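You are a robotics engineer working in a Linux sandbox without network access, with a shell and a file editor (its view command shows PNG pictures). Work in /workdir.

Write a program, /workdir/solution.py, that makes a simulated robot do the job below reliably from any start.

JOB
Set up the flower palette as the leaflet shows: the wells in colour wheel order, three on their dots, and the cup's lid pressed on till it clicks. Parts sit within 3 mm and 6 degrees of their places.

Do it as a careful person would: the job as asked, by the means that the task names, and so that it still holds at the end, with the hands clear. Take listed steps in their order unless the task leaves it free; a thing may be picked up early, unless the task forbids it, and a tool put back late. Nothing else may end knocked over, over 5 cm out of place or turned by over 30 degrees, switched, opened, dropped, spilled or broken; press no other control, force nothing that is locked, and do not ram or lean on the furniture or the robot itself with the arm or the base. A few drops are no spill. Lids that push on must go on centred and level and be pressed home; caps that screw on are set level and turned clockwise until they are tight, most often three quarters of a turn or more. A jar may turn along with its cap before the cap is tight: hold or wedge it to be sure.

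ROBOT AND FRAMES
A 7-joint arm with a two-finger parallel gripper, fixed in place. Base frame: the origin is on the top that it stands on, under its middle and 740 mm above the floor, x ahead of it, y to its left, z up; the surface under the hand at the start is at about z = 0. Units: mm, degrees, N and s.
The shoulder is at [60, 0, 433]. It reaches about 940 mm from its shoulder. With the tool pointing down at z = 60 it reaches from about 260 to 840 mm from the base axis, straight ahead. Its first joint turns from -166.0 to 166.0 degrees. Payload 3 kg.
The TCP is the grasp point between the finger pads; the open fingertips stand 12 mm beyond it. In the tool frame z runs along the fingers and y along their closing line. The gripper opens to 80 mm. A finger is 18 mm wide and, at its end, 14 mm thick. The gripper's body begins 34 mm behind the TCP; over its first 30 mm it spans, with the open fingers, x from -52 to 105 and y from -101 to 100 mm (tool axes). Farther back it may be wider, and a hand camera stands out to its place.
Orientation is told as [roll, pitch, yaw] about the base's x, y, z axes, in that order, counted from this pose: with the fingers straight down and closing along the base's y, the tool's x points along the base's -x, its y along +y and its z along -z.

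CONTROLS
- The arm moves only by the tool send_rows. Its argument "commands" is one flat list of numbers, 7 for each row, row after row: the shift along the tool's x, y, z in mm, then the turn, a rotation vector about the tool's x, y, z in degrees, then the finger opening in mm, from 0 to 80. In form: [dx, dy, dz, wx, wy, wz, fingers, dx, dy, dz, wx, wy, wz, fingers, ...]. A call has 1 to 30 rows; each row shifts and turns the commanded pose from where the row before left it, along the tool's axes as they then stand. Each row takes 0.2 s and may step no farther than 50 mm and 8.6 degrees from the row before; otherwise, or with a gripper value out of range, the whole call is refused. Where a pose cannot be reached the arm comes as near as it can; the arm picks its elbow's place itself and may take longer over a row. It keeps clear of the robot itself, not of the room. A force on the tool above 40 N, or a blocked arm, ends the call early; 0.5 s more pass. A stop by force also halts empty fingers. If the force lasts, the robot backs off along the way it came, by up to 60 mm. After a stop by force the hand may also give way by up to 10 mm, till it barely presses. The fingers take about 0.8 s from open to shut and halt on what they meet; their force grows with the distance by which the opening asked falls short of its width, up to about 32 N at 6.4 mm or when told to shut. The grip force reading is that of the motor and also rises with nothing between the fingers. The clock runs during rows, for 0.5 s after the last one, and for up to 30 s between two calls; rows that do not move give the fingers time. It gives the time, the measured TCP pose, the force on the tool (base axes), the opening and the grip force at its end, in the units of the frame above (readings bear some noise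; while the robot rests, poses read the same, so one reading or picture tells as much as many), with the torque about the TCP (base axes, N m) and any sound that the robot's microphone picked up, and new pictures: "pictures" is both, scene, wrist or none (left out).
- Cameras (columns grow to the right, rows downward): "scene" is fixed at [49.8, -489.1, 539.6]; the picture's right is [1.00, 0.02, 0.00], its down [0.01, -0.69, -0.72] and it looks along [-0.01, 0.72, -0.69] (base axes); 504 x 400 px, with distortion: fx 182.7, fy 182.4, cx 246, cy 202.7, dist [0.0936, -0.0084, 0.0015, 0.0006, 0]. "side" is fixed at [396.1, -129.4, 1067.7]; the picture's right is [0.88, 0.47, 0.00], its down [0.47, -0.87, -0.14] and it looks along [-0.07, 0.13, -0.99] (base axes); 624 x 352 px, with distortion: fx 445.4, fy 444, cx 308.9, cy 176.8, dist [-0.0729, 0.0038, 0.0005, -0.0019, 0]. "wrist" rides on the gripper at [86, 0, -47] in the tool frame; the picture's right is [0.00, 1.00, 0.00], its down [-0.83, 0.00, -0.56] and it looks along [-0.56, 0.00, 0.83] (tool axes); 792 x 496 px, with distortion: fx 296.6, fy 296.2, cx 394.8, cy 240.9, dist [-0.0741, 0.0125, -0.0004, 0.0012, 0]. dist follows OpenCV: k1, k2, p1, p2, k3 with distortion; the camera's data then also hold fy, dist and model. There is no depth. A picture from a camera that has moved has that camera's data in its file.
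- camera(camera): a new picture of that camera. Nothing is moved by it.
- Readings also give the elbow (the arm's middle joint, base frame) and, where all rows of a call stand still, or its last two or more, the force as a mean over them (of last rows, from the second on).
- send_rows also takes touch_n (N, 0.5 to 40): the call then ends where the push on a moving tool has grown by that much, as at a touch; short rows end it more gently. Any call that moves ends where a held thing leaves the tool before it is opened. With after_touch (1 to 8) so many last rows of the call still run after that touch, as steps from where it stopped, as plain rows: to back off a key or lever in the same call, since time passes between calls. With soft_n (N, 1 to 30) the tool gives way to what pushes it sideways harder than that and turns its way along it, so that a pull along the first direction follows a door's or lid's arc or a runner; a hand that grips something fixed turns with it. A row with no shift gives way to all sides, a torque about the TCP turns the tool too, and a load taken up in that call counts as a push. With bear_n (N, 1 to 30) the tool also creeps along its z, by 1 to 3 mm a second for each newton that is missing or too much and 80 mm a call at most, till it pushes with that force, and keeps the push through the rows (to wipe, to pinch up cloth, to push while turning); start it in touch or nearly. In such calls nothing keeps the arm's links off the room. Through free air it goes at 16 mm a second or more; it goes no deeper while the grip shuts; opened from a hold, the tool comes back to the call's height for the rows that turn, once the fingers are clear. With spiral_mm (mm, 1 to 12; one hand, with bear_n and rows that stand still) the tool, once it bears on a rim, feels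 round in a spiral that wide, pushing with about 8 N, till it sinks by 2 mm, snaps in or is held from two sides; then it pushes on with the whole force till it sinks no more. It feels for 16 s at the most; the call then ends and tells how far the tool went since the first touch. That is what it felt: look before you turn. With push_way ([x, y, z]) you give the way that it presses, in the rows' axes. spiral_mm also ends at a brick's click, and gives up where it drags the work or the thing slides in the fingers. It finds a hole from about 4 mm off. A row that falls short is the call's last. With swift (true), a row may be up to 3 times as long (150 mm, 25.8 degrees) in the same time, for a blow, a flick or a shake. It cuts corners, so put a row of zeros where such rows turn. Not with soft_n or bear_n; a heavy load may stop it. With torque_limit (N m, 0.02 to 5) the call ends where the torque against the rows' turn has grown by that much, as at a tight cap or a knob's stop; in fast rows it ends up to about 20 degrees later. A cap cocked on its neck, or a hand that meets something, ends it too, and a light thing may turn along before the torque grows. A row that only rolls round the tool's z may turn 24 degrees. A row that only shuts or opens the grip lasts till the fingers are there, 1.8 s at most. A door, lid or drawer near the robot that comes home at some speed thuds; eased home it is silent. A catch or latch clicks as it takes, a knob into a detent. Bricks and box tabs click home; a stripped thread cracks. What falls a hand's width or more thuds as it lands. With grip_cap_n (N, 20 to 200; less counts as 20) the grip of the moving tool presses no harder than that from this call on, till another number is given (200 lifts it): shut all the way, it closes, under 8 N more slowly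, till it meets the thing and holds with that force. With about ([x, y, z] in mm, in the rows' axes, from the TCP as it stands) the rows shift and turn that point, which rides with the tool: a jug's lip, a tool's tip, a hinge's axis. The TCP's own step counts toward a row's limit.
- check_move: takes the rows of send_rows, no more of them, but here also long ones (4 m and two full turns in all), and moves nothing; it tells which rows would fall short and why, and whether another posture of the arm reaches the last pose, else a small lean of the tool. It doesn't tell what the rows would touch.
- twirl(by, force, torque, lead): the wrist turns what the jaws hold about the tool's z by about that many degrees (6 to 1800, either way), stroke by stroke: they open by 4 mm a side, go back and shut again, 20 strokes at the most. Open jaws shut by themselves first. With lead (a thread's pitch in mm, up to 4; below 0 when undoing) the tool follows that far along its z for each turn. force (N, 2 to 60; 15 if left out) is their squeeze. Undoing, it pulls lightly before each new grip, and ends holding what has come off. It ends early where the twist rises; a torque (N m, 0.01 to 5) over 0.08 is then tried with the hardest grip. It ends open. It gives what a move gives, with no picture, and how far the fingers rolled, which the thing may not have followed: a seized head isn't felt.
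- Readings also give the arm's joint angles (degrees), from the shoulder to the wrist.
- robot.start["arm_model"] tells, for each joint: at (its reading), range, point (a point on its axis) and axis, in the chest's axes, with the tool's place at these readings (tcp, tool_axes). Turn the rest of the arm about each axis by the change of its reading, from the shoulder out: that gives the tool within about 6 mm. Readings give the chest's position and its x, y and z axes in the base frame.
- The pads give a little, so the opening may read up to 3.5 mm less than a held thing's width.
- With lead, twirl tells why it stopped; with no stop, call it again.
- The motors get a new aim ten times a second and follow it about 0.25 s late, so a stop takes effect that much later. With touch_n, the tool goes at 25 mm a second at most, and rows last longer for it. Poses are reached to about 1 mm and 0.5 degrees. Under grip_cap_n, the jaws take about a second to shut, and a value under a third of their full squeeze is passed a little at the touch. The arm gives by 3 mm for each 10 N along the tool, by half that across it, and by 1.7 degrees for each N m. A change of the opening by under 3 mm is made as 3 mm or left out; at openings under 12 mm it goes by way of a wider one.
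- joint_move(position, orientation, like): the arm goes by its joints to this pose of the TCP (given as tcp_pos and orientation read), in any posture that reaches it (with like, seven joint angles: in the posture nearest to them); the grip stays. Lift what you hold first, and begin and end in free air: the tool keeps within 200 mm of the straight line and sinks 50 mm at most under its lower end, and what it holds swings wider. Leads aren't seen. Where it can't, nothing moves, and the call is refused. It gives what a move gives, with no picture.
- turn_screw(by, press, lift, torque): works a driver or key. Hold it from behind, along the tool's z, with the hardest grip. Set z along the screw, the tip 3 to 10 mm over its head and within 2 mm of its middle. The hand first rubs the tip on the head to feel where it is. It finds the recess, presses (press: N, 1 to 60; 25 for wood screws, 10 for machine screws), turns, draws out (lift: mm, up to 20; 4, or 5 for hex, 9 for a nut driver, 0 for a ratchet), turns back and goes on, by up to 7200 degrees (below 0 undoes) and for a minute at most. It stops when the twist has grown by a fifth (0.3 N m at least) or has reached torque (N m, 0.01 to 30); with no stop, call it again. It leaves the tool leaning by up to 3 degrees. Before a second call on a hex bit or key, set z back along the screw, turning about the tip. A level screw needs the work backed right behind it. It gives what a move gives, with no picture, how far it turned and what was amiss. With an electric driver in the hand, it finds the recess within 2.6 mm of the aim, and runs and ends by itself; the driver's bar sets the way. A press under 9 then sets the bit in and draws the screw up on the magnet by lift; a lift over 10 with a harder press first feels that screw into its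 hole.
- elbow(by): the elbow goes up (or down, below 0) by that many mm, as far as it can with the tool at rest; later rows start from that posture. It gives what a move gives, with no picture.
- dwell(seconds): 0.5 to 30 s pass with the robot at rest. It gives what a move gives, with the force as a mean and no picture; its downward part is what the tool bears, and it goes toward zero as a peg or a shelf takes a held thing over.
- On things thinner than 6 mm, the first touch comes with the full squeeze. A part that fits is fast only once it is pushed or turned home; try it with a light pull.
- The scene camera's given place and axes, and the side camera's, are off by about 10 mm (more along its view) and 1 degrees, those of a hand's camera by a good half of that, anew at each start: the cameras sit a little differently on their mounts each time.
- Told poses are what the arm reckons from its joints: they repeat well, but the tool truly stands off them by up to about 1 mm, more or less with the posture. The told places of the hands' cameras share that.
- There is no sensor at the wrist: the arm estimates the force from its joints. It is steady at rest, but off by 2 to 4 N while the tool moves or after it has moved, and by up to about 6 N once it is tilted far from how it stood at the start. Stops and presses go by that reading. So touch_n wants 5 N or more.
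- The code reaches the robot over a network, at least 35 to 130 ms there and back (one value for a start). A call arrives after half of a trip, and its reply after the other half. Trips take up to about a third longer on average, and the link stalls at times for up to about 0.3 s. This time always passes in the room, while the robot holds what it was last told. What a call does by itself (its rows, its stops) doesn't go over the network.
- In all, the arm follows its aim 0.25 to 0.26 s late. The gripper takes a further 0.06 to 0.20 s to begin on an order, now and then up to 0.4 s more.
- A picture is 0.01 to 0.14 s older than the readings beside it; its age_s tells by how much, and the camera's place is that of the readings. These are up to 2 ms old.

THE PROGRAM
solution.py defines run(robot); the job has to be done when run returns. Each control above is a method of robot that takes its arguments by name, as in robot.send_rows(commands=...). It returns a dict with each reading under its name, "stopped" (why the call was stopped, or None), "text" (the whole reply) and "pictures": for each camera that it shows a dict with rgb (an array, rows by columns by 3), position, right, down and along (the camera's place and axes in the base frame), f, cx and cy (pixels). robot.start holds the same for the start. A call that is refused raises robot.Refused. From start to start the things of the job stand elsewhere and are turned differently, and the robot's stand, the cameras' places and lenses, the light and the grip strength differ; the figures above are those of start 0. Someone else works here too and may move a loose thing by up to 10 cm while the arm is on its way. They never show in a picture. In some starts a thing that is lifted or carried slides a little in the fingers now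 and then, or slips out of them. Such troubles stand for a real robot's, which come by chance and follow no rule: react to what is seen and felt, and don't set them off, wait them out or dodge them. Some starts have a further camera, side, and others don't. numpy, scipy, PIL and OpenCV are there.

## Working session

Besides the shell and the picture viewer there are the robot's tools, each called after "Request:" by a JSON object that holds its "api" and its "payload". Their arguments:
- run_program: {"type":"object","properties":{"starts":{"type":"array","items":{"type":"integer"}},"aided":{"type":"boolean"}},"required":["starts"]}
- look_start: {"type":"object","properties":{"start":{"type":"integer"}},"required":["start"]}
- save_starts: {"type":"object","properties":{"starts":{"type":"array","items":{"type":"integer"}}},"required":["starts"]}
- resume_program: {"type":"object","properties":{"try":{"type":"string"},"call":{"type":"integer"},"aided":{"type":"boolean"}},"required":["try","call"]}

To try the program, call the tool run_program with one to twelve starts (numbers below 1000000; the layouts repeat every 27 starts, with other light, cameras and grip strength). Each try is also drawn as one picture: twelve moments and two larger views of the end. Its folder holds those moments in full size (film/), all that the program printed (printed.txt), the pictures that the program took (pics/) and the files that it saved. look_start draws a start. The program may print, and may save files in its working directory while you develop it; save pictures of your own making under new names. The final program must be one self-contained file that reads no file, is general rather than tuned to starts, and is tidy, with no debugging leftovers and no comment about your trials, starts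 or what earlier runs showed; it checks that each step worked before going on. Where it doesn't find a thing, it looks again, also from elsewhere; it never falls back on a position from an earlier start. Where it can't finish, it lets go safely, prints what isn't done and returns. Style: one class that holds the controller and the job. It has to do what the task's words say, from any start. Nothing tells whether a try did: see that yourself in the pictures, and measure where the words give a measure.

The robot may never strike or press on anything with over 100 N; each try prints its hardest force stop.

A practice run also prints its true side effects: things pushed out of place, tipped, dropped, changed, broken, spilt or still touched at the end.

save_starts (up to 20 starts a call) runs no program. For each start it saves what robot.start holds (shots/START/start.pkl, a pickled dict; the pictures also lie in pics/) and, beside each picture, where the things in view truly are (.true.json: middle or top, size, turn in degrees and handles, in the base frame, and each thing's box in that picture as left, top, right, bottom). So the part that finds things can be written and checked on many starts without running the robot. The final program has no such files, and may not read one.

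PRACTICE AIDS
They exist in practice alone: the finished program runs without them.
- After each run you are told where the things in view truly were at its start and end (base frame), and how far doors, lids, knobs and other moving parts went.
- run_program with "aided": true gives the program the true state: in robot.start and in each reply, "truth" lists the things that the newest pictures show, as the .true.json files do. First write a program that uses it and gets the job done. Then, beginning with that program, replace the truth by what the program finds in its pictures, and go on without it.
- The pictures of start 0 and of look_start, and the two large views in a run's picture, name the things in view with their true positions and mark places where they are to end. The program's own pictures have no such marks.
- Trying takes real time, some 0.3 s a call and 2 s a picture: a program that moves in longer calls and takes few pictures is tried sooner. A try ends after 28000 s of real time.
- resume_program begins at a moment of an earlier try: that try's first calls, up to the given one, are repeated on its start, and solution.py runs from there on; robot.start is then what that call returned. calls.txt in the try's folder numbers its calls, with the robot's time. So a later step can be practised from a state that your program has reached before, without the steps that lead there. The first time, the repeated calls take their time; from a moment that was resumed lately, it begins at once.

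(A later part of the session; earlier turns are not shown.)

```bash
cd /workdir && cat src/d_job.py
```

```text
    # Looking about.

    def look_at(self, place, distance, yaws=range(0, 360, 40)):
        """A picture of this place from that far off, or None if the camera can't get there."""
        hands = []
        for yaw, lean in itertools.product(yaws, (10, 27)):
            hand = pose(yaw=yaw, pitch=-lean)
            eye = place + distance * hand[:3, :3] @ (0.45, 0, 0.89)
            if not self.hidden(eye, place[None], self.stand + self.furniture, 5)[0]:
                hands.append(shifted(hand, eye - hand[:3, :3] @ CAMERA))
        return self.look() if self.go_to(hands) else None

    def furnish(self, foot):
        self.furniture = [(foot, self.solid(block)) for block in [LEAFLET] + KEEP_OUT]

    def find_palette(self):
        """Sweep round with the arm drawn in until the three dots show."""
        x, y = (self.hand()[:3, 3] - SHOULDER)[:2]
        for bearing in (np.degrees(np.arctan2(y, x)), 0, 40, -40, 20, -20, 80, -80, 120, -120):
            if self.go_to([pose(*SHOULDER[:2], yaw=bearing) @ pose(260, 0, 300, 180, -15)]):
                view = self.look()
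                found = self.dots(view)
                if found:
                    self.parts["palette"] = found[0]
                    return view, found[1]
        raise RuntimeError("the palette was not found")

    def survey(self):
        """Find the palette, the camera's seat on its mount and the leaflet. Returns the views taken."""
        sightings = [self.find_palette()]
        palette = self.parts["palette"]
        self.furnish(palette @ pose(145))
        views = ((180, 0, 280), (180, 130, 240), (110, 0, 230), (180, -130, 240), (250, 0, 230),
                 (150, 90, 300), (210, -90, 300), (180, 0, 200), (180, 0, 330))
        for turn, aside, distance in views:
            place, yaws = placed(palette, np.array([0, aside, 14])), heading(palette) + turn + np.array([-15, 0, 15])
            view = self.look_at(place, distance, yaws) if len(sightings) < 6 else None
            found = view and self.dots(view)
            if found:
                sightings.append((view, found[1]))
        self.calibrate(sightings)
        views = [view for view, _ in sightings]
        floor = np.concatenate([self.colours(view, self.parts["palette"], circle(35), 14) for view in views])
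        self.white = np.median(floor / floor.mean(1, keepdims=True), 0)
        self.furnish(self.leaflet_foot(views))
        return views

    def scan(self, view, names):
        """Note those of the parts that are not yet known and show in this picture."""
        for name in names:
            if name not in self.parts:
                frame, quality = self.spot(view, name)
                if quality:
                    self.parts[name] = frame

    def search(self, names, last_seen=None):
        """Look at one place after another till these parts are known, round where they were last seen first."""
        grid = box((0, -220, -440), (300, -300, 100, -100, 500, -500), (20,))
        places = placed(self.parts["palette"], grid[np.argsort(np.hypot(3 * grid[:, 0], np.abs(grid[:, 1]) - 300))])
        if last_seen is not None:
            places = np.r_[level(last_seen[:2, 3] + np.r_[[(0, 0)], circle(90, 4)], 20), places]
        for index, place in enumerate(places):
            if all(name in self.parts for name in names):
                break
            view = self.look_at(place, 260, np.arange(0, 360, 60) + 25 * index)
            if view:
                self.scan(view, names)

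    def measure(self, view, name):
        """Renew a part's pose from a picture, and that of all that sits on the palette with the palette's."""
        old = self.parts[name]
        new, quality = self.match(view, name, upright(old), (3, 3, 2, 3, 0.5, 0.5))
        if quality < (0.3 if name == "palette" else 0.52):
            elsewhere, rival = self.spot(view, name)
            if rival > quality + 0.03:
                new, quality = elsewhere, rival
        if quality:
            for moved in {name} | (self.home if name == "palette" else set()):
                self.parts[moved] = new @ np.linalg.inv(old) @ self.parts[moved]
        return quality > 0

    def measure_grip(self, view):
        """Renew the held part's pose in the hand. A slide counts only if it suits the picture clearly better."""
        load, known = self.held, self.hand() @ self.held.grip
        shapes = [np.diag([1, squash, 1, 1]) for squash in ((1, 0.92) if load.name == "lid" else (1,))]

        def best(slides, spread):
            return max((self.match(view, load.name, known @ slide @ shape, spread)
                        for slide in slides for shape in shapes), key=lambda fit: fit[1])

        frame, quality = best([pose()], (0.6, 0.6, 0.05, 0.4, 0.1, 0.1))
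        if quality < 0.6:
            tilts, play = ((0, 7, -7, 14, -14), 2) if load.name in PAINTS else ((0,), 0.3)
            slides = [pose(z=10 - drop, pitch=tilt) @ pose(z=-10) for drop in (0, 6, 12) for tilt in tilts]
            slid, rival = best(slides, (0.6, 0.6, 2, 0.4, play, 0.3))
            if rival > quality + 0.1 + 0.006 * np.linalg.norm(turn_between(known, slid)):
                frame, quality = slid, rival
        if quality:
            frame[:3, :3] = Rotation.from_matrix(frame[:3, :3]).as_matrix()
            load.grip = np.linalg.inv(self.hand()) @ frame

    # Planning. A load is a part as it sits in the hand; a way leads the hand to it and back.

    def loads(self, name, askew=False):
        """The grips for a part. Those askew take a well across its slanting sides, only to move it."""
        height, width, release = HOLDS[self.kind(name)][:3]
        if name not in PAINTS:
            turns, leans = (0,), (0,) if name == "lid" else (0, 20)
        elif askew:
            turns = [turn + flip for turn in (0, 25, -25, 45, -45, 70, -70, 90) for flip in (0, 180)]
            leans = (0, 30, -25, -33)
        else:
            turns, leans = (0, 180), (0, 12, -10, 24, -16, 30, 35)
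        for turn, lean in itertools.product(turns, leans):
            sine, cosine = np.sin(np.radians(lean)), np.cos(np.radians(lean))
            hand = pose(yaw=turn) @ pose(-6 * sine, 0, height + 12 * cosine + 9 * abs(sine), pitch=-lean)
            load = SimpleNamespace(name=name, width=width, opening=width + 16, release=release,
                                   cost=1.5 * abs(lean) + 80 * (lean < -30))
            if turn % 180:
                load.width = np.ptp(PETAL @ hand[:2, 1])
                load.opening = load.release = load.width + 14
                load.cost += 60
            elif name in PAINTS:
                hand = shifted(hand, (9,))
                if name in self.parts and not differ(self.parts[name], self.target(name), 10, 15):
                    load.opening = release + 2
            load.grip = np.linalg.inv(hand)
            yield load

    def target(self, name):
        support, seat = STEPS[name]
        return upright(self.parts[support] @ seat)

    def turned(self, name, frame):
        """The poses that are as good as this one for the part."""
        return [frame] if name in PAINTS else [frame @ pose(yaw=yaw) for yaw in range(0, 360, 30)]

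    def way_to(self, load, frame, opening, spare=-4.0):
        """How the hand gets to a part at this pose, with the postures it may begin from, or None."""
        hand = frame @ np.linalg.inv(load.grip)
        if sum(not differ(hand, barred, 5, 3) for barred in self.barred) > 2:
            return None
        above = shifted(hand, (0, 0, HOLDS[self.kind(load.name)].rise))
        descent, things = np.linspace(hand, above, 3), self.things(load.name)
        room = self.hand_room(descent, opening, load).min()
        if room < spare or self.low_room(descent, opening, things).min() < min(spare / 2, 0):
            return None
        ways, limits = self.stand[0][1]
        away = ways[(ways[:, :2] @ hand[:2, 3] - limits - 1000 * np.abs(ways[:, 2])).argmax(), :2]
        low, low_cost = self.postures(hand, 5 + spare / 2)
        for back, up in ((0, 28), (25, 28), (50, 28), (0, 60), (80, 28), (50, 5), (90, 5)) if len(low) else ():
            hover = shifted(above, (*back * away, up))
            path = np.linspace(above, hover, 5)[1:]
            eye, top = placed(hover, CAMERA), frame[None, :3, 3] + (0, 0, 20)
            if (self.hand_room(path, opening, load).min() > spare and self.low_room(path, opening, things, load).min() > 3
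                    and not self.hidden(eye, top, self.stand[:1], 4)[0]):
                high, high_cost = self.postures(hover, 9 + 2 * min(len(self.failed), 4))
                if len(high):
                    break
        else:
            return None
        change = np.abs(high[:, None] - low).max(2)
        cost = np.where(change < 30, low_cost + change, np.inf).min(1, initial=np.inf) + 0.5 * high_cost
        cost += 6 * max(12 - room, 0) + 0.2 * back
        best = np.argsort(cost)[:min(np.isfinite(cost).sum(), 80)]
        if not len(best):
            return None
        return SimpleNamespace(frame=frame, hand=hand, above=above, hover=hover, joints=high[best], cost=cost[best])

    def ways_to(self, load, frames, opening, spare=-4.0):
        return [way for way in (self.way_to(load, frame, opening, spare) for frame in frames) if way]

    def plan(self, name, sources, targets, spare, askew=False):
        """The best grip and way to take a part from one of the sources to one of the targets, or None."""
        best = None
        for load in self.loads(name, askew):
            if best and load.cost + 40 > best.cost:
                continue
            takes = self.ways_to(load, sources, load.opening, spare)
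            puts = self.ways_to(load, targets, load.release, spare) if takes else []
            for take, put in itertools.product(takes, puts):
                onward = (put.cost + 0.25 * np.abs(take.joints[:, None] - put.joints).sum(2)).min(1)
                cost = load.cost + take.cost + onward + 0.25 * np.abs(take.joints - self.joints()).sum(1)
                if not best or cost.min() < best.cost:
                    best = SimpleNamespace(cost=cost.min(), load=load, take=take, onward=onward, targets=targets)
        return best

    def spare_places(self, name):
        """Poses for a part where parts stood before, clear of the stand if may be."""
        radius = np.abs(BODIES[self.kind(name)][0][:, :2]).max()
        free = [spot for spot in self.spots if self.gaps(spot[:3, 3] + (0, 0, 5), self.things(name)) > radius + 8]
        free = [spot for spot in free if self.gaps(spot[:3, 3] + (0, 0, 85), self.stand[:1]) > 110] or free
        return [spot @ pose(yaw=yaw) for spot in free[:2] + free[2:][-1:] for yaw in range(0, 360, 45)]

    def plan_step(self, name):
        """Plan to put a part in its place, or else first where it stands level and can be taken better."""
        sources, targets = self.turned(name, upright(self.parts[name])), self.turned(name, self.target(name))
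        cocked = not differ(sources[0], targets[0], 15, 180)
        for spare in (1.5, -1.5):
            plan = None if cocked else self.plan(name, sources, targets, spare)
            if not plan:
                loads = [load for load in self.loads(name) if self.ways_to(load, targets, load.release, spare)][:3]
                places = [place for place in self.spare_places(name)
                          if any(self.way_to(load, place, load.opening, 15) for load in loads)]
                plan = self.plan(name, sources, places[:6], spare, askew=True)
            if plan:
                return plan
        return None

    # Handling.

    def arrive(self, ways, onward=0.0):
        """Travel to the start of the handiest way that the arm can follow to its end, and return that way."""
        for _ in range(4):
            options = []
            for way in ways:
                cost = way.cost + onward + 0.25 * np.abs(way.joints - self.joints()).sum(1)
                cost += sum(300 * (np.abs(way.joints - failed).max(1) < 20) for failed in self.failed)
                options.append((cost.min(), way.joints[cost.argmin()], way))
            if not options:
                break
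            _, joints, way = min(options, key=lambda option: option[0])
            if self.travel(joints):
                if self.reachable(way.above, way.hand):
                    return way
                self.barred.append(way.hand)
            self.failed.append(joints)
        raise RuntimeError("the arm can't get there")

    def go_back(self):
        way, self.way_back = self.way_back, []
        if way:
            self.glide(*way, step=12)

    def lose(self, name, last_seen):
        """Search for a part that is not where it was, and for all that may have moved along on its tray."""
        self.go_back()
        if name == "palette":
            view = self.look_at(last_seen[:3, 3], 300)
            return view and self.measure(view, name)
        self.home.discard(name)
        lost = [other for other in STEPS if other == name or other in self.parts and other not in self.home
                and not differ(self.parts[other], last_seen, 260, 180) and not (self.held and self.held.name == other)]
        self.parts = {other: frame for other, frame in self.parts.items() if other not in lost}
        self.forget_spots(last_seen, 260)
        self.search(lost, last_seen)

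    def forget_spots(self, frame, radius):
        self.spots = [spot for spot in self.spots if differ(spot, frame, radius, 180)] or self.spots

    def draw_near(self, way):
        """Follow a way to just above its end. Returns whether nothing was met."""
        self.way_back = [way.hover]
        if not self.glide(way.above, step=5, touch=10):
            return False
        self.way_back = [way.above, way.hover]
        return True

    def sight(self, load, way):
        """The way to a part as a new picture shows it."""
        name = load.name
        seen = self.measure(self.look(), name)
        if not seen and differ(self.aim, way.above, 3, 180) or differ(self.parts[name], way.frame, 20, 180):
            self.lose(name, way.frame)
            raise RuntimeError(f"the {self.called(name)} was not where it had been")
        if name not in PAINTS:
            self.parts[name] = pose(*self.parts[name][:3, 3], heading(way.frame))
        frame = upright(self.parts[name])
        fresh = None if differ(frame, way.frame, 15, 12) else self.way_to(load, frame, load.opening)
        if not fresh:
            raise RuntimeError(f"the {self.called(name)} stands differently than it seemed")
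        return fresh

    def take(self, plan):
        """Pick a part up as planned."""
        load, name = plan.load, plan.load.name
        self.parts[name] = plan.take.frame
        self.fingers(load.opening)
        way = self.sight(load, self.arrive([plan.take], plan.onward))
        if self.draw_near(way):
            way = self.sight(load, way)
            self.glide(way.above, step=12)
            if not self.glide(way.hand, step=4, touch=7):
                self.glide(shifted(self.aim, (0, 0, 1.5)))
        if self.hand()[2, 3] > way.hand[2, 3] + 6:
            self.failed.append(self.joints())
            self.lose(name, way.frame)
            raise RuntimeError(f"the fingers met something above the {self.called(name)}")
        self.fingers(0)
        if self.reply["grip_width"] > load.width + 1.2:
            # The tray's rim is caught as well: take hold above it.
            self.fingers(load.opening)
            self.glide(shifted(self.aim, (0, 0, 4)))
            self.fingers(0)
        if not 0.55 * load.width < self.reply["grip_width"] < load.width + 6:
            self.fingers(load.opening)
            raise RuntimeError(f"the fingers missed the {self.called(name)}")
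        load.grip = shifted(load.grip, placed(np.linalg.inv(self.hand()), way.hand[:3, 3]) * (1, 0, 1))
        load.width, self.held = self.reply["grip_width"], load
        if way.frame[2, 3] < 8:
            self.spots.append(way.frame)
        self.go_back()

    def check_lift(self):
        """Make sure that the part hangs in the fingers as it was taken."""
        taken = self.hand() @ self.held.grip
        self.measure_grip(self.look())
        lifted = self.hand() @ self.held.grip
        if taken[2, 3] - lifted[2, 3] > 5 or lifted[2, 2] < np.cos(np.radians(9)):
            raise RuntimeError(f"the {self.called(self.held.name)} has slid in the fingers")

    def line_up(self, way):
        """The way to the held part's place as a new picture shows the part and what it goes on."""
        load, name, view = self.held, self.held.name, self.look()
        support = STEPS[name][0]
        self.measure_grip(view)
        if not self.measure(view, support) and differ(self.aim, way.above, 3, 180):
            self.lose(support, self.parts[support])
            raise RuntimeError(f"the {support} was not where it had been")
        frame = self.target(name) if name in PAINTS else pose(*self.target(name)[:3, 3], heading(way.frame))
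        fresh = self.way_to(load, frame, load.release)
        if not fresh or differ(fresh.hand, way.hand, 15, 12):
            raise RuntimeError(f"the way to the {self.called(name)}'s place has changed")
        return fresh

    def lower(self, way, gap):
        """Bring the held part down to this gap over its goal, and return the goal less the arm's lag."""
        if not self.draw_near(way) or not self.glide(shifted(way.hand, (0, 0, gap)), step=4, touch=9):
            raise RuntimeError("something is in the way below the hand")
        return shifted(way.hand, 0.6 * (self.aim - self.hand())[:2, 3])

    def set_down(self, places):
        """Set the held part down at one of these spare places."""
        name, way = self.held.name, self.arrive(self.ways_to(self.held, places, self.held.release))
        self.forget_spots(way.frame, 10)
        self.glide(shifted(self.lower(way, 16), (0, 0, -5)), step=1.5, touch=6)
        self.release()
        self.go_back()
        self.measure(self.look(), name)

    def put(self, targets):
        """Put the held part in its place, at one of these poses."""
        load = self.held
        way = self.line_up(self.arrive(self.ways_to(load, targets, load.release)))
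        if self.draw_near(way):
            way = self.line_up(way)
        self.insert(self.lower(way, 5 + HOLDS[self.kind(load.name)].depth))
        if load.name == "lid":
            self.press()
        self.release()
        self.go_back()

    def insert(self, goal):
        """Lower the held part till it bears. Where it stops on the rim of its seat, feel round for the way in."""
        taps = []
        for radius, count, onward in ((0, 1, False), (1.6, 6, False), (1.2, 5, True), (3, 10, False), (1.2, 5, True)):
            for aside in circle(radius, count) + (min(taps)[1:] if onward else 0):
                rim = max(taps)[0] if taps else 0
                if taps:
                    self.glide(shifted(self.aim, (0, 0, 4)), shifted(goal, (*aside, rim + 4)))
                touched = not self.glide(shifted(goal, (*aside, -3.5)), step=1.5, touch=6)
                taps.append((self.hand()[2, 3] - goal[2, 3], *aside))
                if not touched or taps[-1][0] < max(3.6, rim - 3.5):
                    return
        raise RuntimeError(f"the {self.called(self.held.name)} doesn't go into its seat")

    def press(self):
        """Press the lid on till it clicks."""
        for force in (20, 27, 32):
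            self.glide(shifted(self.aim, (0, 0, -18)), step=1, touch=force)
            if self.clicked:
                return
        raise RuntimeError("the lid didn't click")

    def release(self):
        load, self.held = self.held, None
        self.parts[load.name] = self.hand() @ load.grip
        self.fingers(load.release)

    def sits(self, view, name):
        """Whether the picture shows the part sitting in its place."""
        if not view or not self.measure(view, STEPS[name][0]) or not self.measure(view, name):
            return False
        miss = np.linalg.inv(self.target(name)) @ self.parts[name]
        return np.hypot(*miss[:2, 3]) < 2.5 and abs(miss[2, 3]) < 2.5 and (name not in PAINTS or abs(heading(miss)) < 4.5)

    def confirm(self, view, name):
        """Note whether the part is in its place, with a second look from elsewhere if it seems not to be."""
        if name == "lid" and self.clicked or self.sits(view, name) or self.sits(
                self.look_at(self.target(name)[:3, 3] + (0, 0, 20), 160), name):
            self.home.add(name)
            self.parts[name] = self.target(name)
        else:
            self.home.discard(name)

    def review(self):
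        """Look the palette over, and look closer where a well doesn't show its paint in its place."""
        view = self.look_at(self.parts["palette"][:3, 3], 260)
        for name in PAINTS if view else ():
            if name in self.home and not self.looks_right(view, name, self.target(name)):
                self.confirm(None, name)

    def set_aside(self):
        if self.held:
            self.set_down(self.spare_places(self.held.name))

    def bring(self, name):
        """Make one attempt to bring a part to its place. Returns whether there is no more to be done for it."""
        self.set_aside()
        if name not in self.parts:
            self.search([name])
        if name in self.home or name not in self.parts or STEPS[name][0] not in self.home | {"palette"}:
            return True
        plan = self.plan_step(name)
        if not plan:
            print(f"The hand has no way to take the {self.called(name)} to its place.")
            return True
        self.take(plan)
        if differ(plan.targets[0], self.target(name), 20, 180):
            self.set_down(plan.targets)
        else:
            self.check_lift()
            self.put(plan.targets)
            self.confirm(self.look(), name)
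        return name in self.home

    def attempt(self, step, *arguments):
        """Do a step; where it doesn't work, say why and draw the hand back."""
        try:
            return step(*arguments)
        except (RuntimeError, self.robot.Refused) as trouble:
            print(f"A step didn't work: {trouble}.")
        try:
            self.go_back()
        except RuntimeError as trouble:
            print(f"On the way back, {trouble}.")

    def install(self, name):
        """Bring a part to its place, starting afresh whenever a step doesn't work."""
        self.failed, self.barred = [], []
        for _ in range(7):
            if self.attempt(self.bring, name):
                return

    # Making room: the hand can't reach seats that lie close to the robot's stand.

    def in_reach(self, palette, name, spare):
        """Whether a well could be put on the palette at this pose, after those that come before it."""
        before = list(STEPS)[:list(STEPS).index(name)]
        parts, self.parts = self.parts, {"palette": palette, **{other: palette @ STEPS[other][1] for other in before}}
        found = any(self.way_to(load, self.target(name), load.release, spare) for load in self.loads(name))
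        self.parts = parts
        return found

    def free_shifts(self, views):
        """The palette's shifts over bare table, least first, each with what it gains in distance from the stand."""
        centre = self.parts["palette"][:3, 3]
        for size in range(10, 43, 4):
            for shift in level(circle(size, 24), 0):
                gain = np.diff(self.gaps(centre + np.array([(0, 0, 85), shift + (0, 0, 85)]), self.stand[:1]))[0]
                rim = centre + shift + level(circle(133, 48), 0)
                rim = rim[np.linalg.norm(rim - centre, axis=1) > 141]
                if gain > 0.6 * size and self.gaps(rim, self.furniture).min() > 2 and self.bare(views, rim).mean() > 0.8:
                    yield gain, shift[:2]

    def best_shift(self, views):
        """The least shift of the palette that brings all its seats within reach, or else the best there is."""
        none, names = [(0, np.zeros(2))], list(PAINTS)
        shifts = none + list(self.free_shifts(views))
        for spare, options in ((4, none), (12, shifts), (7, shifts), (4, shifts)):
            for _, shift in options:
                moved = shifted(self.parts["palette"], shift)
                worst = next((name for name in names if not self.in_reach(moved, name, spare)), None)
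                if worst is None:
                    return shift
                names.insert(0, names.pop(names.index(worst)))
        return max(shifts, key=lambda option: option[0])[1]

    def draw_palette(self, shift):
        """Take the palette by the web between two seats on the leading side, ease its weight and slide it along."""
        palette, way = self.parts["palette"], shift / np.linalg.norm(shift)
        pull = shift + 3.5 * way
        hands = [palette @ pose(yaw=bearing) @ pose(89.3, 0, 27.7, 180) for bearing in range(15, 360, 30)]
        self.fingers(28)
        if not self.go_to([shifted(hand, (0, 0, 60)) for hand in hands if -hand[:2, 0] @ way > 0.8
                           and self.hand_room([hand, shifted(hand, pull)], 28).min() > 2]):
            return
        above = self.aim
        if not self.measure(self.look(), "palette") or differ(palette, self.parts["palette"], 8, 4):
            return
        above = upright(self.parts["palette"] @ np.linalg.inv(palette) @ above)
        hand = shifted(above, (0, 0, -60))
        if not self.reachable(hand, shifted(hand, pull)):
            return self.failed.append(self.joints())
        self.glide(above, shifted(hand, (0, 0, 8)), step=12)
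        if self.glide(hand, step=2, touch=7):
            self.fingers(0)
            if 14 < self.reply["grip_width"] < 22:
                self.glide(shifted(hand, (0, 0, 2.5)))
                self.glide(shifted(self.aim, pull), step=2, touch=22)
                self.parts["palette"] = shifted(self.parts["palette"], (self.hand() - hand)[:2, 3])
                self.glide(shifted(self.aim, (*(-3 * way), -1.5)))
            self.fingers(28)
        self.glide(shifted(self.aim, (0, 0, 60)), step=12)
        self.measure(self.look(), "palette")

    def make_room(self, views):
        """Slide the palette a little away from the stand if need be."""
        goal = self.parts["palette"][:2, 3] + self.best_shift(views)
        for _ in range(3):
            shift = goal - self.parts["palette"][:2, 3]
            if np.linalg.norm(shift) > 3:
                self.draw_palette(shift)

    def let_go(self):
        """Leave nothing in the hand, and the hand clear of the work."""
        for _ in range(2):
            self.attempt(self.set_aside)
        if self.held:
            for _ in range(4):
                if not self.glide(shifted(self.aim, (0, 0, -55)), step=2, touch=6):
                    break
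            self.release()
            self.glide(shifted(self.aim, (0, 0, 60)), step=12)

    def work(self):
        views = self.attempt(self.survey) or self.attempt(self.survey)
        if views:
            for view in reversed(views):
                self.scan(view, STEPS)
            self.attempt(self.search, STEPS)
            self.attempt(self.make_room, views)
            for names in (["dish", *PAINTS], STEPS, STEPS):
                if not self.home.issuperset(names):
                    for name in names:
                        self.install(name)
                    self.attempt(self.review)
        self.attempt(self.let_go)
        missing = [self.called(name) for name in STEPS if name not in self.home]
        print(f"Not in place: {', '.join(missing)}." if missing else "The palette is set up.")


def run(robot):
    PaletteJob(robot).work()
```

```bash
cd /workdir && cat src/x_log.py ed.py sm.sh mk.sh; cat t23.py; cat dev.py; ls runs | tail -30
```

```text
# ---- dev logging ----
import time, traceback
LOG = open("log.txt", "w")
NAMES = {'dish': 'round mixing dish', 'cup': 'dipper cup', 'lid': 'dipper lid', 'palette': 'palette base', **{n: n + ' well' for n in PAINTS}}
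def fm(v, d=1): return '[' + ' '.join('%.*f' % (d, x) for x in np.ravel(v)) + ']'
def six(T): return fm(np.r_[T[:3, 3], Rotation.from_matrix(T[:3, :3]).as_euler('ZYX', degrees=True)])
class Spy:
    def __init__(s, r): s.r = r; s.start = r.start; s.Refused = r.Refused; s.n = 0; s.truth = {}; s.note(r.start)
    def note(s, o): s.truth.update({t['name']: t for t in o.get('truth') or []})
    def __getattr__(s, k):
        def call(**a):
            s.n += 1
            try: o = getattr(s.r, k)(**a)
            except s.Refused as e:
                print(s.n, k, 'REFUSED', fm(a.get('position', 0), 0), fm(a.get('like', 0), 0), e, file=LOG, flush=True); raise
            s.note(o)
            if 'heard' in o['text']: print('HEARD', {x: o[x] for x in o if 'hear' in x or 'sound' in x}, file=LOG)
            if k == 'check_move':
                if 'fall short' in o['text']: print(s.n, 'check', o['text'][:300].replace('\n', ' '), file=LOG)
                return o
            extra = [l for l in o['text'].split('\n') if l.startswith(('heard', 'felt', 'spiral', 'it '))]
            if 'bear_n' in a: extra = [l for l in o['text'].split('\n') if ': [' not in l][3:]
            opt = {x: y for x, y in a.items() if x not in ('commands', 'position', 'orientation', 'like') and y != 'none'}
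            print(' ', s.n, k[0], 't%.1f' % o['t'], fm(o['tcp_pos']), 'F', fm(o['wrist_force'], 0), 'w%.1f' % o['grip_width'], 'q', fm(o['joint angles'], 0), opt or '', (o['stopped'] or '').replace('the force on the tool changed by as much as was asked', 'touch').split('; the comm')[0][:200], extra or '', file=LOG, flush=True)
            return o
        return call
ONLY = None
class Dev(PaletteJob):
    def install(s, name):
        if not ONLY or name in ONLY: super().install(name)
    def log(s, *a): print(*a, file=LOG, flush=True)
    def match(s, view, name, guess, spread):
        frame, q = super().match(view, name, guess, spread)
        if spread[3] != 6:
            t = s.robot.truth.get(NAMES[name]); e = ''
            if t: e = 'tilt %d ' % t['tilt'] + 'err ' + fm(np.r_[frame[:2, 3] - t['centre'][:2], frame[2, 3] - t['foot_top_z'][0], wrapped(heading(frame) - t['yaw'] - 90) * (name in PAINTS or name == 'palette')])
            s.log('    match', name, 'q%.2f' % q, 'd', six(np.linalg.inv(guess) @ frame), e)
        return frame, q
    states = []
    def look(s):
        v = super().look(); import copy
        s.states.append(copy.deepcopy(dict(n=s.robot.n, told=v.told, parts=s.parts, held=s.held and vars(s.held), reply={k: s.reply[k] for k in ('tcp_pos', 'orientation', 'grip_width', 'joint angles')}, mount=s.mount, white=s.white, foot=s.furniture and s.furniture[0][0], truth=s.robot.truth, home=s.home, caller=traceback.extract_stack()[-2].name)))
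        return v
    def spot(s, view, name):
        f, q = super().spot(view, name)
        if q: s.log('    spot', name, six(f), 'q%.2f' % q)
        return f, q
    def calibrate(s, x):
        super().calibrate(x); s.log('CAL', len(x), fm(s.mount, 2), six(s.parts['palette']))
    def furnish(s, f): super().furnish(f); s.log('FOOT', six(np.linalg.inv(s.parts['palette']) @ f), fm(s.white, 2))
    def best_shift(s, v): x = super().best_shift(v); s.log('SHIFT', fm(x)); return x
    def plan_step(s, name):
        t = time.process_time(); p = super().plan_step(name); p and s.log('PLAN', name, six(np.linalg.inv(p.load.grip)), 'cost %.0f' % p.cost, 'via' if differ(p.targets[0], s.target(name), 1, 180) else '', '%.1fs' % (time.process_time() - t)); return p
    def measure_grip(s, v):
        super().measure_grip(v); t = s.robot.truth.get(NAMES[s.held.name])
        s.log('    grip', six(np.linalg.inv(s.held.grip)), t and 'true-in-hand ' + fm(placed(np.linalg.inv(s.hand()), np.array(t['centre']))) + ' tilt %d' % t['tilt'])
    def insert(s, goal, *a):
        s.log('    goal', fm(goal[:3, 3]))
        try: super().insert(goal, *a)
        finally: s.log('INSERT', s.held and s.held.name, six(np.linalg.inv(upright(goal)) @ shifted(upright(goal), s.hand()[:3, 3] - goal[:3, 3])))
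    def set_down(s, p): n = s.held.name; super().set_down(p); s.log('DOWN', n, six(s.parts[n]))
    def sits(s, v, name):
        r = super().sits(v, name); s.log('HOME', name, r, six(np.linalg.inv(s.target(name)) @ s.parts[name]) if name in s.parts else None); return r
_print = print
def print(*a, **k):
    if not k: _print('!!', *a, file=LOG, flush=True)
    _print(*a, **k)
def run(robot):
    j = Dev(Spy(robot))
    try: j.work()
    except Exception: print(traceback.format_exc()[-900:])
    import pickle; pickle.dump(j.states, open('states.pkl', 'wb'))
    print('t', j.reply['t'], 'calls', j.robot.n)
def sub(f,a,b,n=1):
    s=open(f).read(); assert s.count(a)>=1,(f,a); open(f,'w').write(s.replace(a,b,n))
B='src/b_motion.py'; C='src/c_vision.py'; D='src/d_job.py'; A='src/a_head.py'; X='src/x_log.py'
def between(f,a,b,new):
    s=open(f).read(); i=s.index(a); k=s.index(b,i); open(f,'w').write(s[:i]+new+s[k:])
#!/bin/sh
# compact summary of a run's log
python3 - "$@" <<'P'
import sys,re
for r in sys.argv[1:]:
    print('==',r); cur=''; taps=0
    for l in open(f'runs/{r}/log.txt'):
        l=l.rstrip()
        if l.startswith('PLAN'):
            if cur: print(cur)
            m=re.match(r'PLAN (.*) \[(.*)\] cost (\d+) (via)?',l); v=m[2].split(); cur=f'{m[1]}({v[3][:-2]},{v[4][:-2]}) c{m[3]} {m[4] or ""}'; taps=0
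        elif "'touch_n': 6" in l: taps+=1
        elif l.startswith('INSERT'): cur+=' ins['+' '.join(l.split('[')[1].split()[:3])+']'+(f' TAPS{taps}' if taps>1 else '')
        elif l.startswith('DOWN'): cur+=' down'; taps=0
        elif l.startswith('HOME'):
            if 'False' in l: cur+=' NOT('+l[5:].replace(' False','')+')'
        elif 'REFUSED' in l: cur+=' R'
        elif ' check ' in l: cur+=' CHK'
        elif l.startswith('HEARD'): cur+=' '+l.split("'")[3]
        elif l.startswith('!!'): cur+=' '+l
        elif l.startswith(('SHIFT','CAL')): print(l)
        elif 'passed its limit' in l or 'out of reach' in l or 'blocked' in l: cur+=' <'+l.split()[0]+' '+l.split('stopped in')[-1][:70]+'>'
    print(cur)
P
#!/bin/sh
cat src/a_head.py src/b_motion.py src/c_vision.py src/d_job.py > solution.py
if [ -n "$1" ]; then cat src/x_$1.py >> solution.py; fi
if [ -n "$2" ]; then echo "$2" >> solution.py; fi
python3 -c "import solution" && wc -l solution.py
exec(open('dev.py').read())
import os
def states(run):
    S=pickle.load(open(f'runs/{run}/states.pkl','rb'))
    P=sorted(glob.glob(f'runs/{run}/pics/*_wrist.png'))[1:]
    return S,[p[:-4] for p in P]
def restore(run,S,P,i):
    j=job(int(run.split('start')[1])%27); s=S[i]
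    j.reply=dict(j.reply,**s['reply']); j.mount=s['mount']; j.white=s['white']; j.parts=s['parts']; j.home=s['home']
    j.held=SimpleNamespace(**{'askew':s['held']['cost']>=60,**s['held']}) if s['held'] else None
    if s['foot'] is not None and len(s['foot']): j.furnish(s['foot'])
    return j,j.view(load(P[i]))
def crop(j,v,p,r=45,size=400):
    c=j.project(v,np.array(p,float)[None])[0]; d=np.linalg.norm(j.eye(v)[:3,3]-p); R=int(r*296/d)
    im=np.exp(v.log)-12; M=np.array([[size/2/R,0,size/2-c[0]*size/2/R],[0,size/2/R,size/2-c[1]*size/2/R]])
    im=cv2.warpAffine(im,M,(size,size),flags=cv2.INTER_CUBIC); return np.clip((im/np.percentile(im,99))**.6*255,0,255).astype(np.uint8)
if __name__=='__main__':
    run='014_start3'; S,P=states(run); print(len(S),len(P)); ims=[]
    for i in range(len(S)-6,len(S)):
        j,v=restore(run,S,P,i); t=S[i]['truth']['dipper lid']; print(S[i]['n'],t); ims.append(crop(j,v,t['centre']))
    sheet(ims,3)
import json,glob,pickle,time,sys
exec(''.join(open(f).read() for f in sorted(glob.glob('src/[a-d]_[hmvj]*.py'))))
def load(p):
    d=json.load(open(p+'.json')); d['rgb']=cv2.imread(p+'.png')[...,::-1].copy(); return d
def job(n=8):
    class R: start=pickle.load(open(f'shots/{n}/start.pkl','rb'))
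    return PaletteJob(R)
def at(j,p,width=80):
    """view of a saved picture; sets the job's hand pose from the camera's"""
    v=j.view(load(p)); c=np.eye(4); c[:3,:3]=np.array([[0,1,0],[-.8290,0,-.5592],[-.5592,0,.8290]]).T; c[:3,3]=86,0,-47
    h=v.told@np.linalg.inv(c)@np.diag([1,-1,-1,1.])
    j.reply=dict(j.reply,tcp_pos=h[:3,3],orientation=Rotation.from_matrix((h@pose(yaw=180))[:3,:3]).as_euler('xyz',degrees=True),grip_width=width); return v
def draw(j,view,kind,T,size=(600,480),covers=None):
    e=j.edges[kind]; eye=j.eye(view)[:3,3]; te=placed(np.linalg.inv(T),eye)-e[:,0]; e=e[((te*e[:,2]).sum(1)>0)!=((te*e[:,3]).sum(1)>0)]
    P=placed(T,np.linspace(e[:,0],e[:,1],5,axis=1)[:,[1,3]])
    if covers: P=P[~j.hidden(eye,P.mean(1),covers,1.5)]
    px=j.project(view,P); lo=np.clip(px.reshape(-1,2).min(0)-15,0,(700,400)).astype(int); hi=np.maximum((px.reshape(-1,2).max(0)+15).astype(int),lo+30)
    im=np.exp(view.log[lo[1]:hi[1],lo[0]:hi[0]])-12; Z=min(size[0]/im.shape[1],size[1]/im.shape[0]); im=cv2.resize(np.clip(im*230/np.percentile(im,99),0,255).astype(np.uint8),None,fx=Z,fy=Z,interpolation=cv2.INTER_CUBIC)
    for p in px: cv2.line(im,*[tuple((((q-lo+.5)*Z-.5)*16).astype(int)) for q in p],(255,0,255),1,cv2.LINE_AA,4)
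    out=np.zeros((size[1],size[0],3),np.uint8); out[:im.shape[0],:im.shape[1]]=im[:size[1],:size[0]]; return out
def sheet(ims,cols,name='m1'):
    ims=ims+[ims[0]*0]*(-len(ims)%cols); cv2.imwrite(f'pics/{name}.png',np.vstack([np.hstack(ims[i:i+cols]) for i in range(0,len(ims),cols)])[...,::-1])
024_start15
024_start19
024_start4
024_start5
025_start19
026_start19
027_start16
027_start17
027_start18
027_start20
027_start21
027_start22
027_start23
027_start24
028_start19
028_start20
028_start21
028_start25
028_start26
028_start27
028_start39
028_start62
029_start12
029_start21
029_start31
029_start37
029_start42
029_start44
029_start46
029_start48
```

```bash
cd /workdir && ls runs/029_start37 runs/029_start37/film; grep -n "" runs/029_start37/printed.txt | head -20; grep -n "cup" runs/029_start37/log.txt | head -40
```

```text
runs/029_start37:
calls.txt
film
film.png
log.txt
pics
printed.txt
solution.py
states.pkl

runs/029_start37/film:
00_0s.png
01_46s.png
02_82s.png
03_118s.png
04_168s.png
05_234s.png
06_291s.png
07_403s.png
08_557s.png
09_692s.png
10_813s.png
11_946s.png
1:A step didn't work: the green well slipped out of the fingers.
2:A step didn't work: the cup slipped out of the fingers.
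3:A step didn't work: the cup was not where it had been.
4:Not in place: cup, lid.
5:t 946.3 calls 564
36:    spot cup [279.7 -190.8 1.1 -0.0 -0.0 0.0] q0.58
1018:PLAN cup [-2.1 0.0 42.4 0.0 -20.0 0.0] cost 124  0.8s
1022:    match cup q0.67 d [-0.3 -0.8 2.5 -0.0 -0.6 0.0] tilt 0 err [-0.7 0.8 -0.4 -0.0]
1025:    match cup q0.67 d [-0.1 -0.2 0.3 -0.0 -0.3 0.1] tilt 0 err [-0.5 0.9 -0.1 -0.0]
1030:!! A step didn't work: the cup slipped out of the fingers.
1031:PLAN cup [-2.1 0.0 42.4 0.0 -20.0 0.0] cost 91  0.8s
1035:    match cup q0.00 d [3.6 1.5 -1.8 0.0 0.3 0.1] tilt 90 err [102.5 -50.6 7.2 0.0]
1102:!! A step didn't work: the cup was not where it had been.
1204:!! Not in place: cup, lid.
```

```bash
cd /workdir && sed -n 1018,1036p runs/029_start37/log.txt; grep -h "slipped" runs/0[12]*/printed.txt | sort | uniq -c; grep -l "slipped" runs/0[12]*/printed.txt | wc -l; ls runs | wc -l; for r in runs/0[12]*; do if [ -f $r/log.txt ]; then grep -B3 "slipped" $r/log.txt | grep -v match | cut -c1-150 | sed "s|^|$(basename $r) |"; fi; done | tail -120
```

```text
PLAN cup [-2.1 0.0 42.4 0.0 -20.0 0.0] cost 124  0.8s
  385 s t541.4 [355.7 178.5 178.5] F [-1 -0 -2] w60.1 q [31 11 -2 147 6 49 4]   
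  386 j t543.9 [281.1 -191.8 103.9] F [1 -0 -2] w60.1 q [-29 18 -9 159 0 23 -9]   
  388 s t545.1 [281.1 -191.8 103.9] F [0 -1 -2] w60.1 q [-29 18 -9 159 0 23 -8] {'pictures': 'wrist'}  
    match cup q0.67 d [-0.3 -0.8 2.5 -0.0 -0.6 0.0] tilt 0 err [-0.7 0.8 -0.4 -0.0]
  389 s t546.9 [282.1 -191.4 78.5] F [0 -1 1] w60.1 q [-30 24 -7 157 2 19 -9] {'touch_n': 10}  
  390 s t547.9 [282.0 -191.4 78.6] F [0 -1 1] w60.1 q [-30 24 -7 157 2 19 -9] {'pictures': 'wrist'}  
    match cup q0.67 d [-0.1 -0.2 0.3 -0.0 -0.3 0.1] tilt 0 err [-0.5 0.9 -0.1 -0.0]
  391 s t548.8 [282.0 -191.4 78.6] F [0 -1 1] w60.1 q [-30 24 -7 157 2 19 -9]   
  392 s t551.2 [282.2 -191.6 46.6] F [-0 -1 -3] w60.1 q [-32 31 -6 154 3 14 -10] {'touch_n': 7}  
  393 s t552.7 [282.2 -191.6 46.6] F [-1 -1 -2] w43.1 q [-32 31 -6 154 3 14 -10]   
  394 s t554.8 [282.2 -191.3 107.5] F [1 -2 -1] w18.9 q [-29 18 -9 159 0 23 -8]  stopped in row 6: the held thing left the tool 
!! A step didn't work: the cup slipped out of the fingers.
PLAN cup [-2.1 0.0 42.4 0.0 -20.0 0.0] cost 91  0.8s
  395 s t557.0 [282.2 -191.3 107.4] F [1 -2 -1] w59.5 q [-29 18 -9 159 0 23 -8]   
  396 j t557.8 [282.2 -191.3 107.4] F [1 -2 -1] w59.5 q [-29 18 -9 159 0 23 -8]   
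  398 s t558.8 [282.2 -191.3 107.4] F [1 -2 -1] w59.5 q [-29 18 -9 159 0 23 -8] {'pictures': 'wrist'}  
    match cup q0.00 d [3.6 1.5 -1.8 0.0 0.3 0.1] tilt 90 err [102.5 -50.6 7.2 0.0]
  399 j t561.1 [307.8 -238.6 198.4] F [-1 -2 0] w59.5 q [-41 7 -6 148 9 51 6]   
      2 A step didn't work: the amber well slipped out of the fingers.
      1 A step didn't work: the cup slipped out of the fingers.
      1 A step didn't work: the green well slipped out of the fingers.
      1 A step didn't work: the lime well slipped out of the fingers.
      1 A step didn't work: the orange well slipped out of the fingers.
      1 A step didn't work: the red well slipped out of the fingers.
      2 A step didn't work: the rose well slipped out of the fingers.
      1 A step didn't work: the teal well slipped out of the fingers.
      3 A step didn't work: the ultramarine well slipped out of the fingers.
      2 A step didn't work: the violet well slipped out of the fingers.
      1 amber: the amber slipped out of the fingers
      1 cup: the cup slipped out of the fingers
      1 dish: the dish slipped out of the fingers
      1 plum: the plum slipped out of the fingers
      1 violet: the violet slipped out of the fingers
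14
68
014_start19     grip [-2.3 0.0 28.7 0.0 -20.0 0.0]
014_start19   46 s t75.4 [50.7 -373.4 81.8] F [-1 1 -0] w0.0 q [-87 28 -4 143 4 29 -4]  stopped in row 6: the held thing left the tool; the commanded pose is  
014_start19 !! dish: the dish slipped out of the fingers
019_start1     grip [10.4 -0.0 19.4 0.2 -0.0 0.0] true-in-hand [-10.0 -0.2 -9.6] tilt 0
019_start1   96 s t153.3 [224.9 13.3 68.3] F [0 1 -2] w0.0 q [32 30 -11 161 154 12 49]  stopped in row 6: the held thing left the tool 
019_start1 !! amber: the amber slipped out of the fingers
019_start1 --
019_start1     grip [-2.2 0.3 42.6 0.0 -20.3 -0.0] true-in-hand [-3.8 -0.0 -19.3] tilt 0
019_start1   443 s t579.2 [312.6 -55.3 107.5] F [1 -0 -2] w28.3 q [0 16 -10 165 -2 20 -7]  stopped in row 6: the held thing left the tool 
019_start1 !! cup: the cup slipped out of the fingers
020_start7     grip [5.5 -0.1 23.0 0.1 -35.0 -0.0] true-in-hand [-11.3 0.3 -7.7] tilt 0
020_start7   171 s t221.4 [391.2 479.0 79.6] F [2 -1 -1] w0.0 q [105 58 -42 123 -4 3 -93]  stopped in row 6: the held thing left the tool 
020_start7 !! plum: the plum slipped out of the fingers
020_start7 --
020_start7     grip [7.2 -0.1 21.2 -179.6 9.9 0.0] true-in-hand [10.9 0.2 -9.3] tilt 0
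020_start7   205 s t262.8 [183.9 -244.3 72.4] F [3 -3 -0] w0.0 q [-30 29 -20 155 124 19 -163]  stopped in row 6: the held thing left the tool 
020_start7 !! violet: the violet slipped out of the fingers
027_start16   66 s t89.6 [65.7 -208.3 25.9] F [-2 1 -1] w57.6 q [-84 36 -2 159 2 16 -4] {'touch_n': 7}  
027_start16   67 s t91.1 [65.8 -208.6 26.4] F [-2 1 -1] w35.4 q [-84 36 -2 159 2 16 -4]   
027_start16   68 s t92.4 [65.9 -207.9 64.5] F [-1 -0 -2] w0.0 q [-83 26 -3 163 2 21 -4]  stopped in row 5: the held thing left the tool 
027_start16 !! A step didn't work: the amber well slipped out of the fingers.
027_start16 --
027_start16   236 s t295.3 [24.9 -265.5 24.7] F [-1 0 0] w48.2 q [-81 37 -9 149 130 20 -8] {'touch_n': 7}  
027_start16   237 s t296.8 [24.9 -265.6 24.8] F [-1 0 0] w31.6 q [-81 37 -9 149 130 20 -8]   
027_start16   238 s t298.4 [24.7 -265.4 74.7] F [-0 0 -0] w6.8 q [-84 26 -5 155 122 15 -1]  stopped in row 6: the held thing left the tool 
027_start16 !! A step didn't work: the violet well slipped out of the fingers.
027_start16 --
027_start16   269 s t335.7 [566.7 251.3 23.4] F [-0 -0 0] w48.4 q [26 49 0 115 -1 16 75] {'touch_n': 7}  
027_start16   270 s t337.0 [566.7 251.3 23.4] F [-0 0 1] w31.6 q [26 49 0 115 -1 16 75]   
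027_start16   271 s t338.4 [566.1 250.7 61.3] F [-1 -0 -1] w0.0 q [26 43 0 118 -1 18 75]  stopped in row 5: the held thing left the tool 
027_start16 !! A step didn't work: the ultramarine well slipped out of the fingers.
027_start16 --
027_start16   279 s t346.4 [566.4 249.4 23.8] F [-1 -0 0] w48.4 q [27 49 -0 115 1 16 76] {'touch_n': 7}  
027_start16   280 s t347.4 [566.3 249.4 23.7] F [-0 -0 0] w31.4 q [27 49 -0 115 0 16 76]   
027_start16   281 s t349.1 [565.3 249.0 76.1] F [1 0 -1] w0.0 q [27 41 -0 120 1 20 76]  stopped in row 6: the held thing left the tool 
027_start16 !! A step didn't work: the ultramarine well slipped out of the fingers.
027_start17   223 s t286.1 [497.1 179.1 23.2] F [0 -1 1] w48.4 q [22 43 -0 133 1 4 70] {'touch_n': 7}  
027_start17   224 s t287.2 [497.1 179.1 23.1] F [0 -1 1] w31.2 q [22 43 -0 133 1 4 70]   
027_start17   225 s t288.4 [496.7 179.1 54.3] F [-2 -0 -1] w0.0 q [23 38 -0 136 1 6 70]  stopped in row 4: the held thing left the tool 
027_start17 !! A step didn't work: the ultramarine well slipped out of the fingers.
027_start20   135 s t181.1 [672.3 223.8 24.0] F [2 1 -1] w48.2 q [24 58 -4 94 6 28 49] {'touch_n': 7}  
027_start20   136 s t182.3 [672.3 223.9 24.0] F [2 1 -0] w31.2 q [24 58 -4 94 6 28 49]   
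027_start20   137 s t183.9 [672.5 223.7 69.2] F [-0 1 -1] w0.0 q [24 52 -4 98 6 31 49]  stopped in row 6: the held thing left the tool 
027_start20 !! A step didn't work: the rose well slipped out of the fingers.
028_start19   157 s t221.6 [487.5 50.6 24.1] F [-1 2 -0] w48.3 q [8 41 0 140 9 -1 33] {'touch_n': 7}  
028_start19   158 s t222.8 [487.5 50.6 24.1] F [-1 1 0] w31.4 q [8 41 0 140 9 -1 33]   
028_start19   159 s t224.2 [487.1 49.5 61.8] F [-0 2 -0] w0.0 q [9 34 -1 144 10 2 33]  stopped in row 5: the held thing left the tool 
028_start19 !! A step didn't work: the rose well slipped out of the fingers.
028_start20   86 s t118.2 [148.6 -169.1 25.7] F [1 -0 -2] w48.1 q [-47 36 -7 162 2 12 -10] {'touch_n': 7}  
028_start20   87 s t120.0 [148.6 -169.1 25.7] F [1 -0 -2] w31.1 q [-47 36 -7 162 2 12 -10]   
028_start20   88 s t121.1 [148.7 -169.2 54.7] F [0 1 -2] w0.0 q [-45 29 -9 165 1 16 -10]  stopped in row 4: the held thing left the tool 
028_start20 !! A step didn't work: the amber well slipped out of the fingers.
028_start21   292 s t395.7 [322.9 54.7 25.0] F [0 0 4] w48.0 q [8 37 1 160 -7 -8 -165] {'touch_n': 7}  
028_start21   293 s t397.4 [322.2 54.4 24.9] F [-0 0 4] w31.0 q [8 37 1 161 -7 -8 -165]   
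028_start21   294 s t398.7 [322.2 54.8 60.7] F [2 1 1] w0.0 q [6 28 2 165 -9 -3 -164]  stopped in row 5: the held thing left the tool 
028_start21 !! A step didn't work: the violet well slipped out of the fingers.
028_start27   267 s t349.8 [121.0 -172.6 28.2] F [1 -1 -0] w48.2 q [-48 37 -10 160 -1 17 -10] {'touch_n': 7}  
028_start27   268 s t351.4 [121.0 -172.7 28.3] F [1 -1 -0] w31.0 q [-48 37 -10 160 -1 17 -10]   
028_start27   269 s t353.1 [120.7 -172.1 80.2] F [0 -0 -2] w0.0 q [-44 24 -15 166 -4 25 -10]  stopped in row 6: the held thing left the tool 
028_start27 !! A step didn't work: the teal well slipped out of the fingers.
028_start39   89 s t121.5 [475.2 214.8 23.7] F [1 -0 0] w48.1 q [27 43 0 134 -2 3 1] {'touch_n': 7}  
028_start39   90 s t127.1 [475.4 215.3 23.9] F [1 2 -0] w37.9 q [27 43 0 134 -2 3 1]   
028_start39   91 s t128.8 [475.1 214.5 77.1] F [-0 -0 -1] w31.8 q [27 33 0 139 -2 8 1]   
028_start39 !! A step didn't work: the orange well slipped out of the fingers.
029_start12   349 s t474.1 [592.1 36.9 23.9] F [-1 3 -0] w48.3 q [4 47 0 122 -0 12 72] {'touch_n': 7}  
029_start12   350 s t475.3 [592.0 36.9 23.7] F [-1 3 -0] w31.1 q [4 47 0 122 -0 12 72]   
029_start12   351 s t477.1 [591.6 36.9 76.7] F [-1 0 -1] w0.0 q [4 38 0 126 0 16 71]  stopped in row 6: the held thing left the tool 
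029_start12 !! A step didn't work: the lime well slipped out of the fingers.
029_start21   135 s t197.4 [395.3 530.3 23.2] F [-1 1 2] w48.3 q [56 55 2 101 -4 24 61] {'touch_n': 7}  
029_start21   136 s t199.1 [395.2 530.8 23.3] F [-1 0 1] w31.4 q [56 55 2 101 -4 24 61]   
029_start21   137 s t200.7 [394.9 530.9 65.0] F [-0 1 -0] w0.0 q [56 49 2 104 -3 27 61]  stopped in row 5: the held thing left the tool 
029_start21 !! A step didn't work: the red well slipped out of the fingers.
029_start37   322 s t458.7 [212.8 435.3 22.5] F [2 -0 1] w48.0 q [62 43 3 134 -30 4 -8] {'touch_n': 7}  
029_start37   323 s t459.9 [212.7 435.3 22.6] F [2 -0 1] w31.3 q [62 43 3 134 -30 4 -8]   
029_start37   324 s t461.7 [212.7 434.4 75.7] F [1 -0 -2] w26.4 q [58 34 8 138 -28 9 -10]   
029_start37 !! A step didn't work: the green well slipped out of the fingers.
029_start37 --
029_start37   392 s t551.2 [282.2 -191.6 46.6] F [-0 -1 -3] w60.1 q [-32 31 -6 154 3 14 -10] {'touch_n': 7}  
029_start37   393 s t552.7 [282.2 -191.6 46.6] F [-1 -1 -2] w43.1 q [-32 31 -6 154 3 14 -10]   
029_start37   394 s t554.8 [282.2 -191.3 107.5] F [1 -2 -1] w18.9 q [-29 18 -9 159 0 23 -8]  stopped in row 6: the held thing left the tool 
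029_start37 !! A step didn't work: the cup slipped out of the fingers.
```

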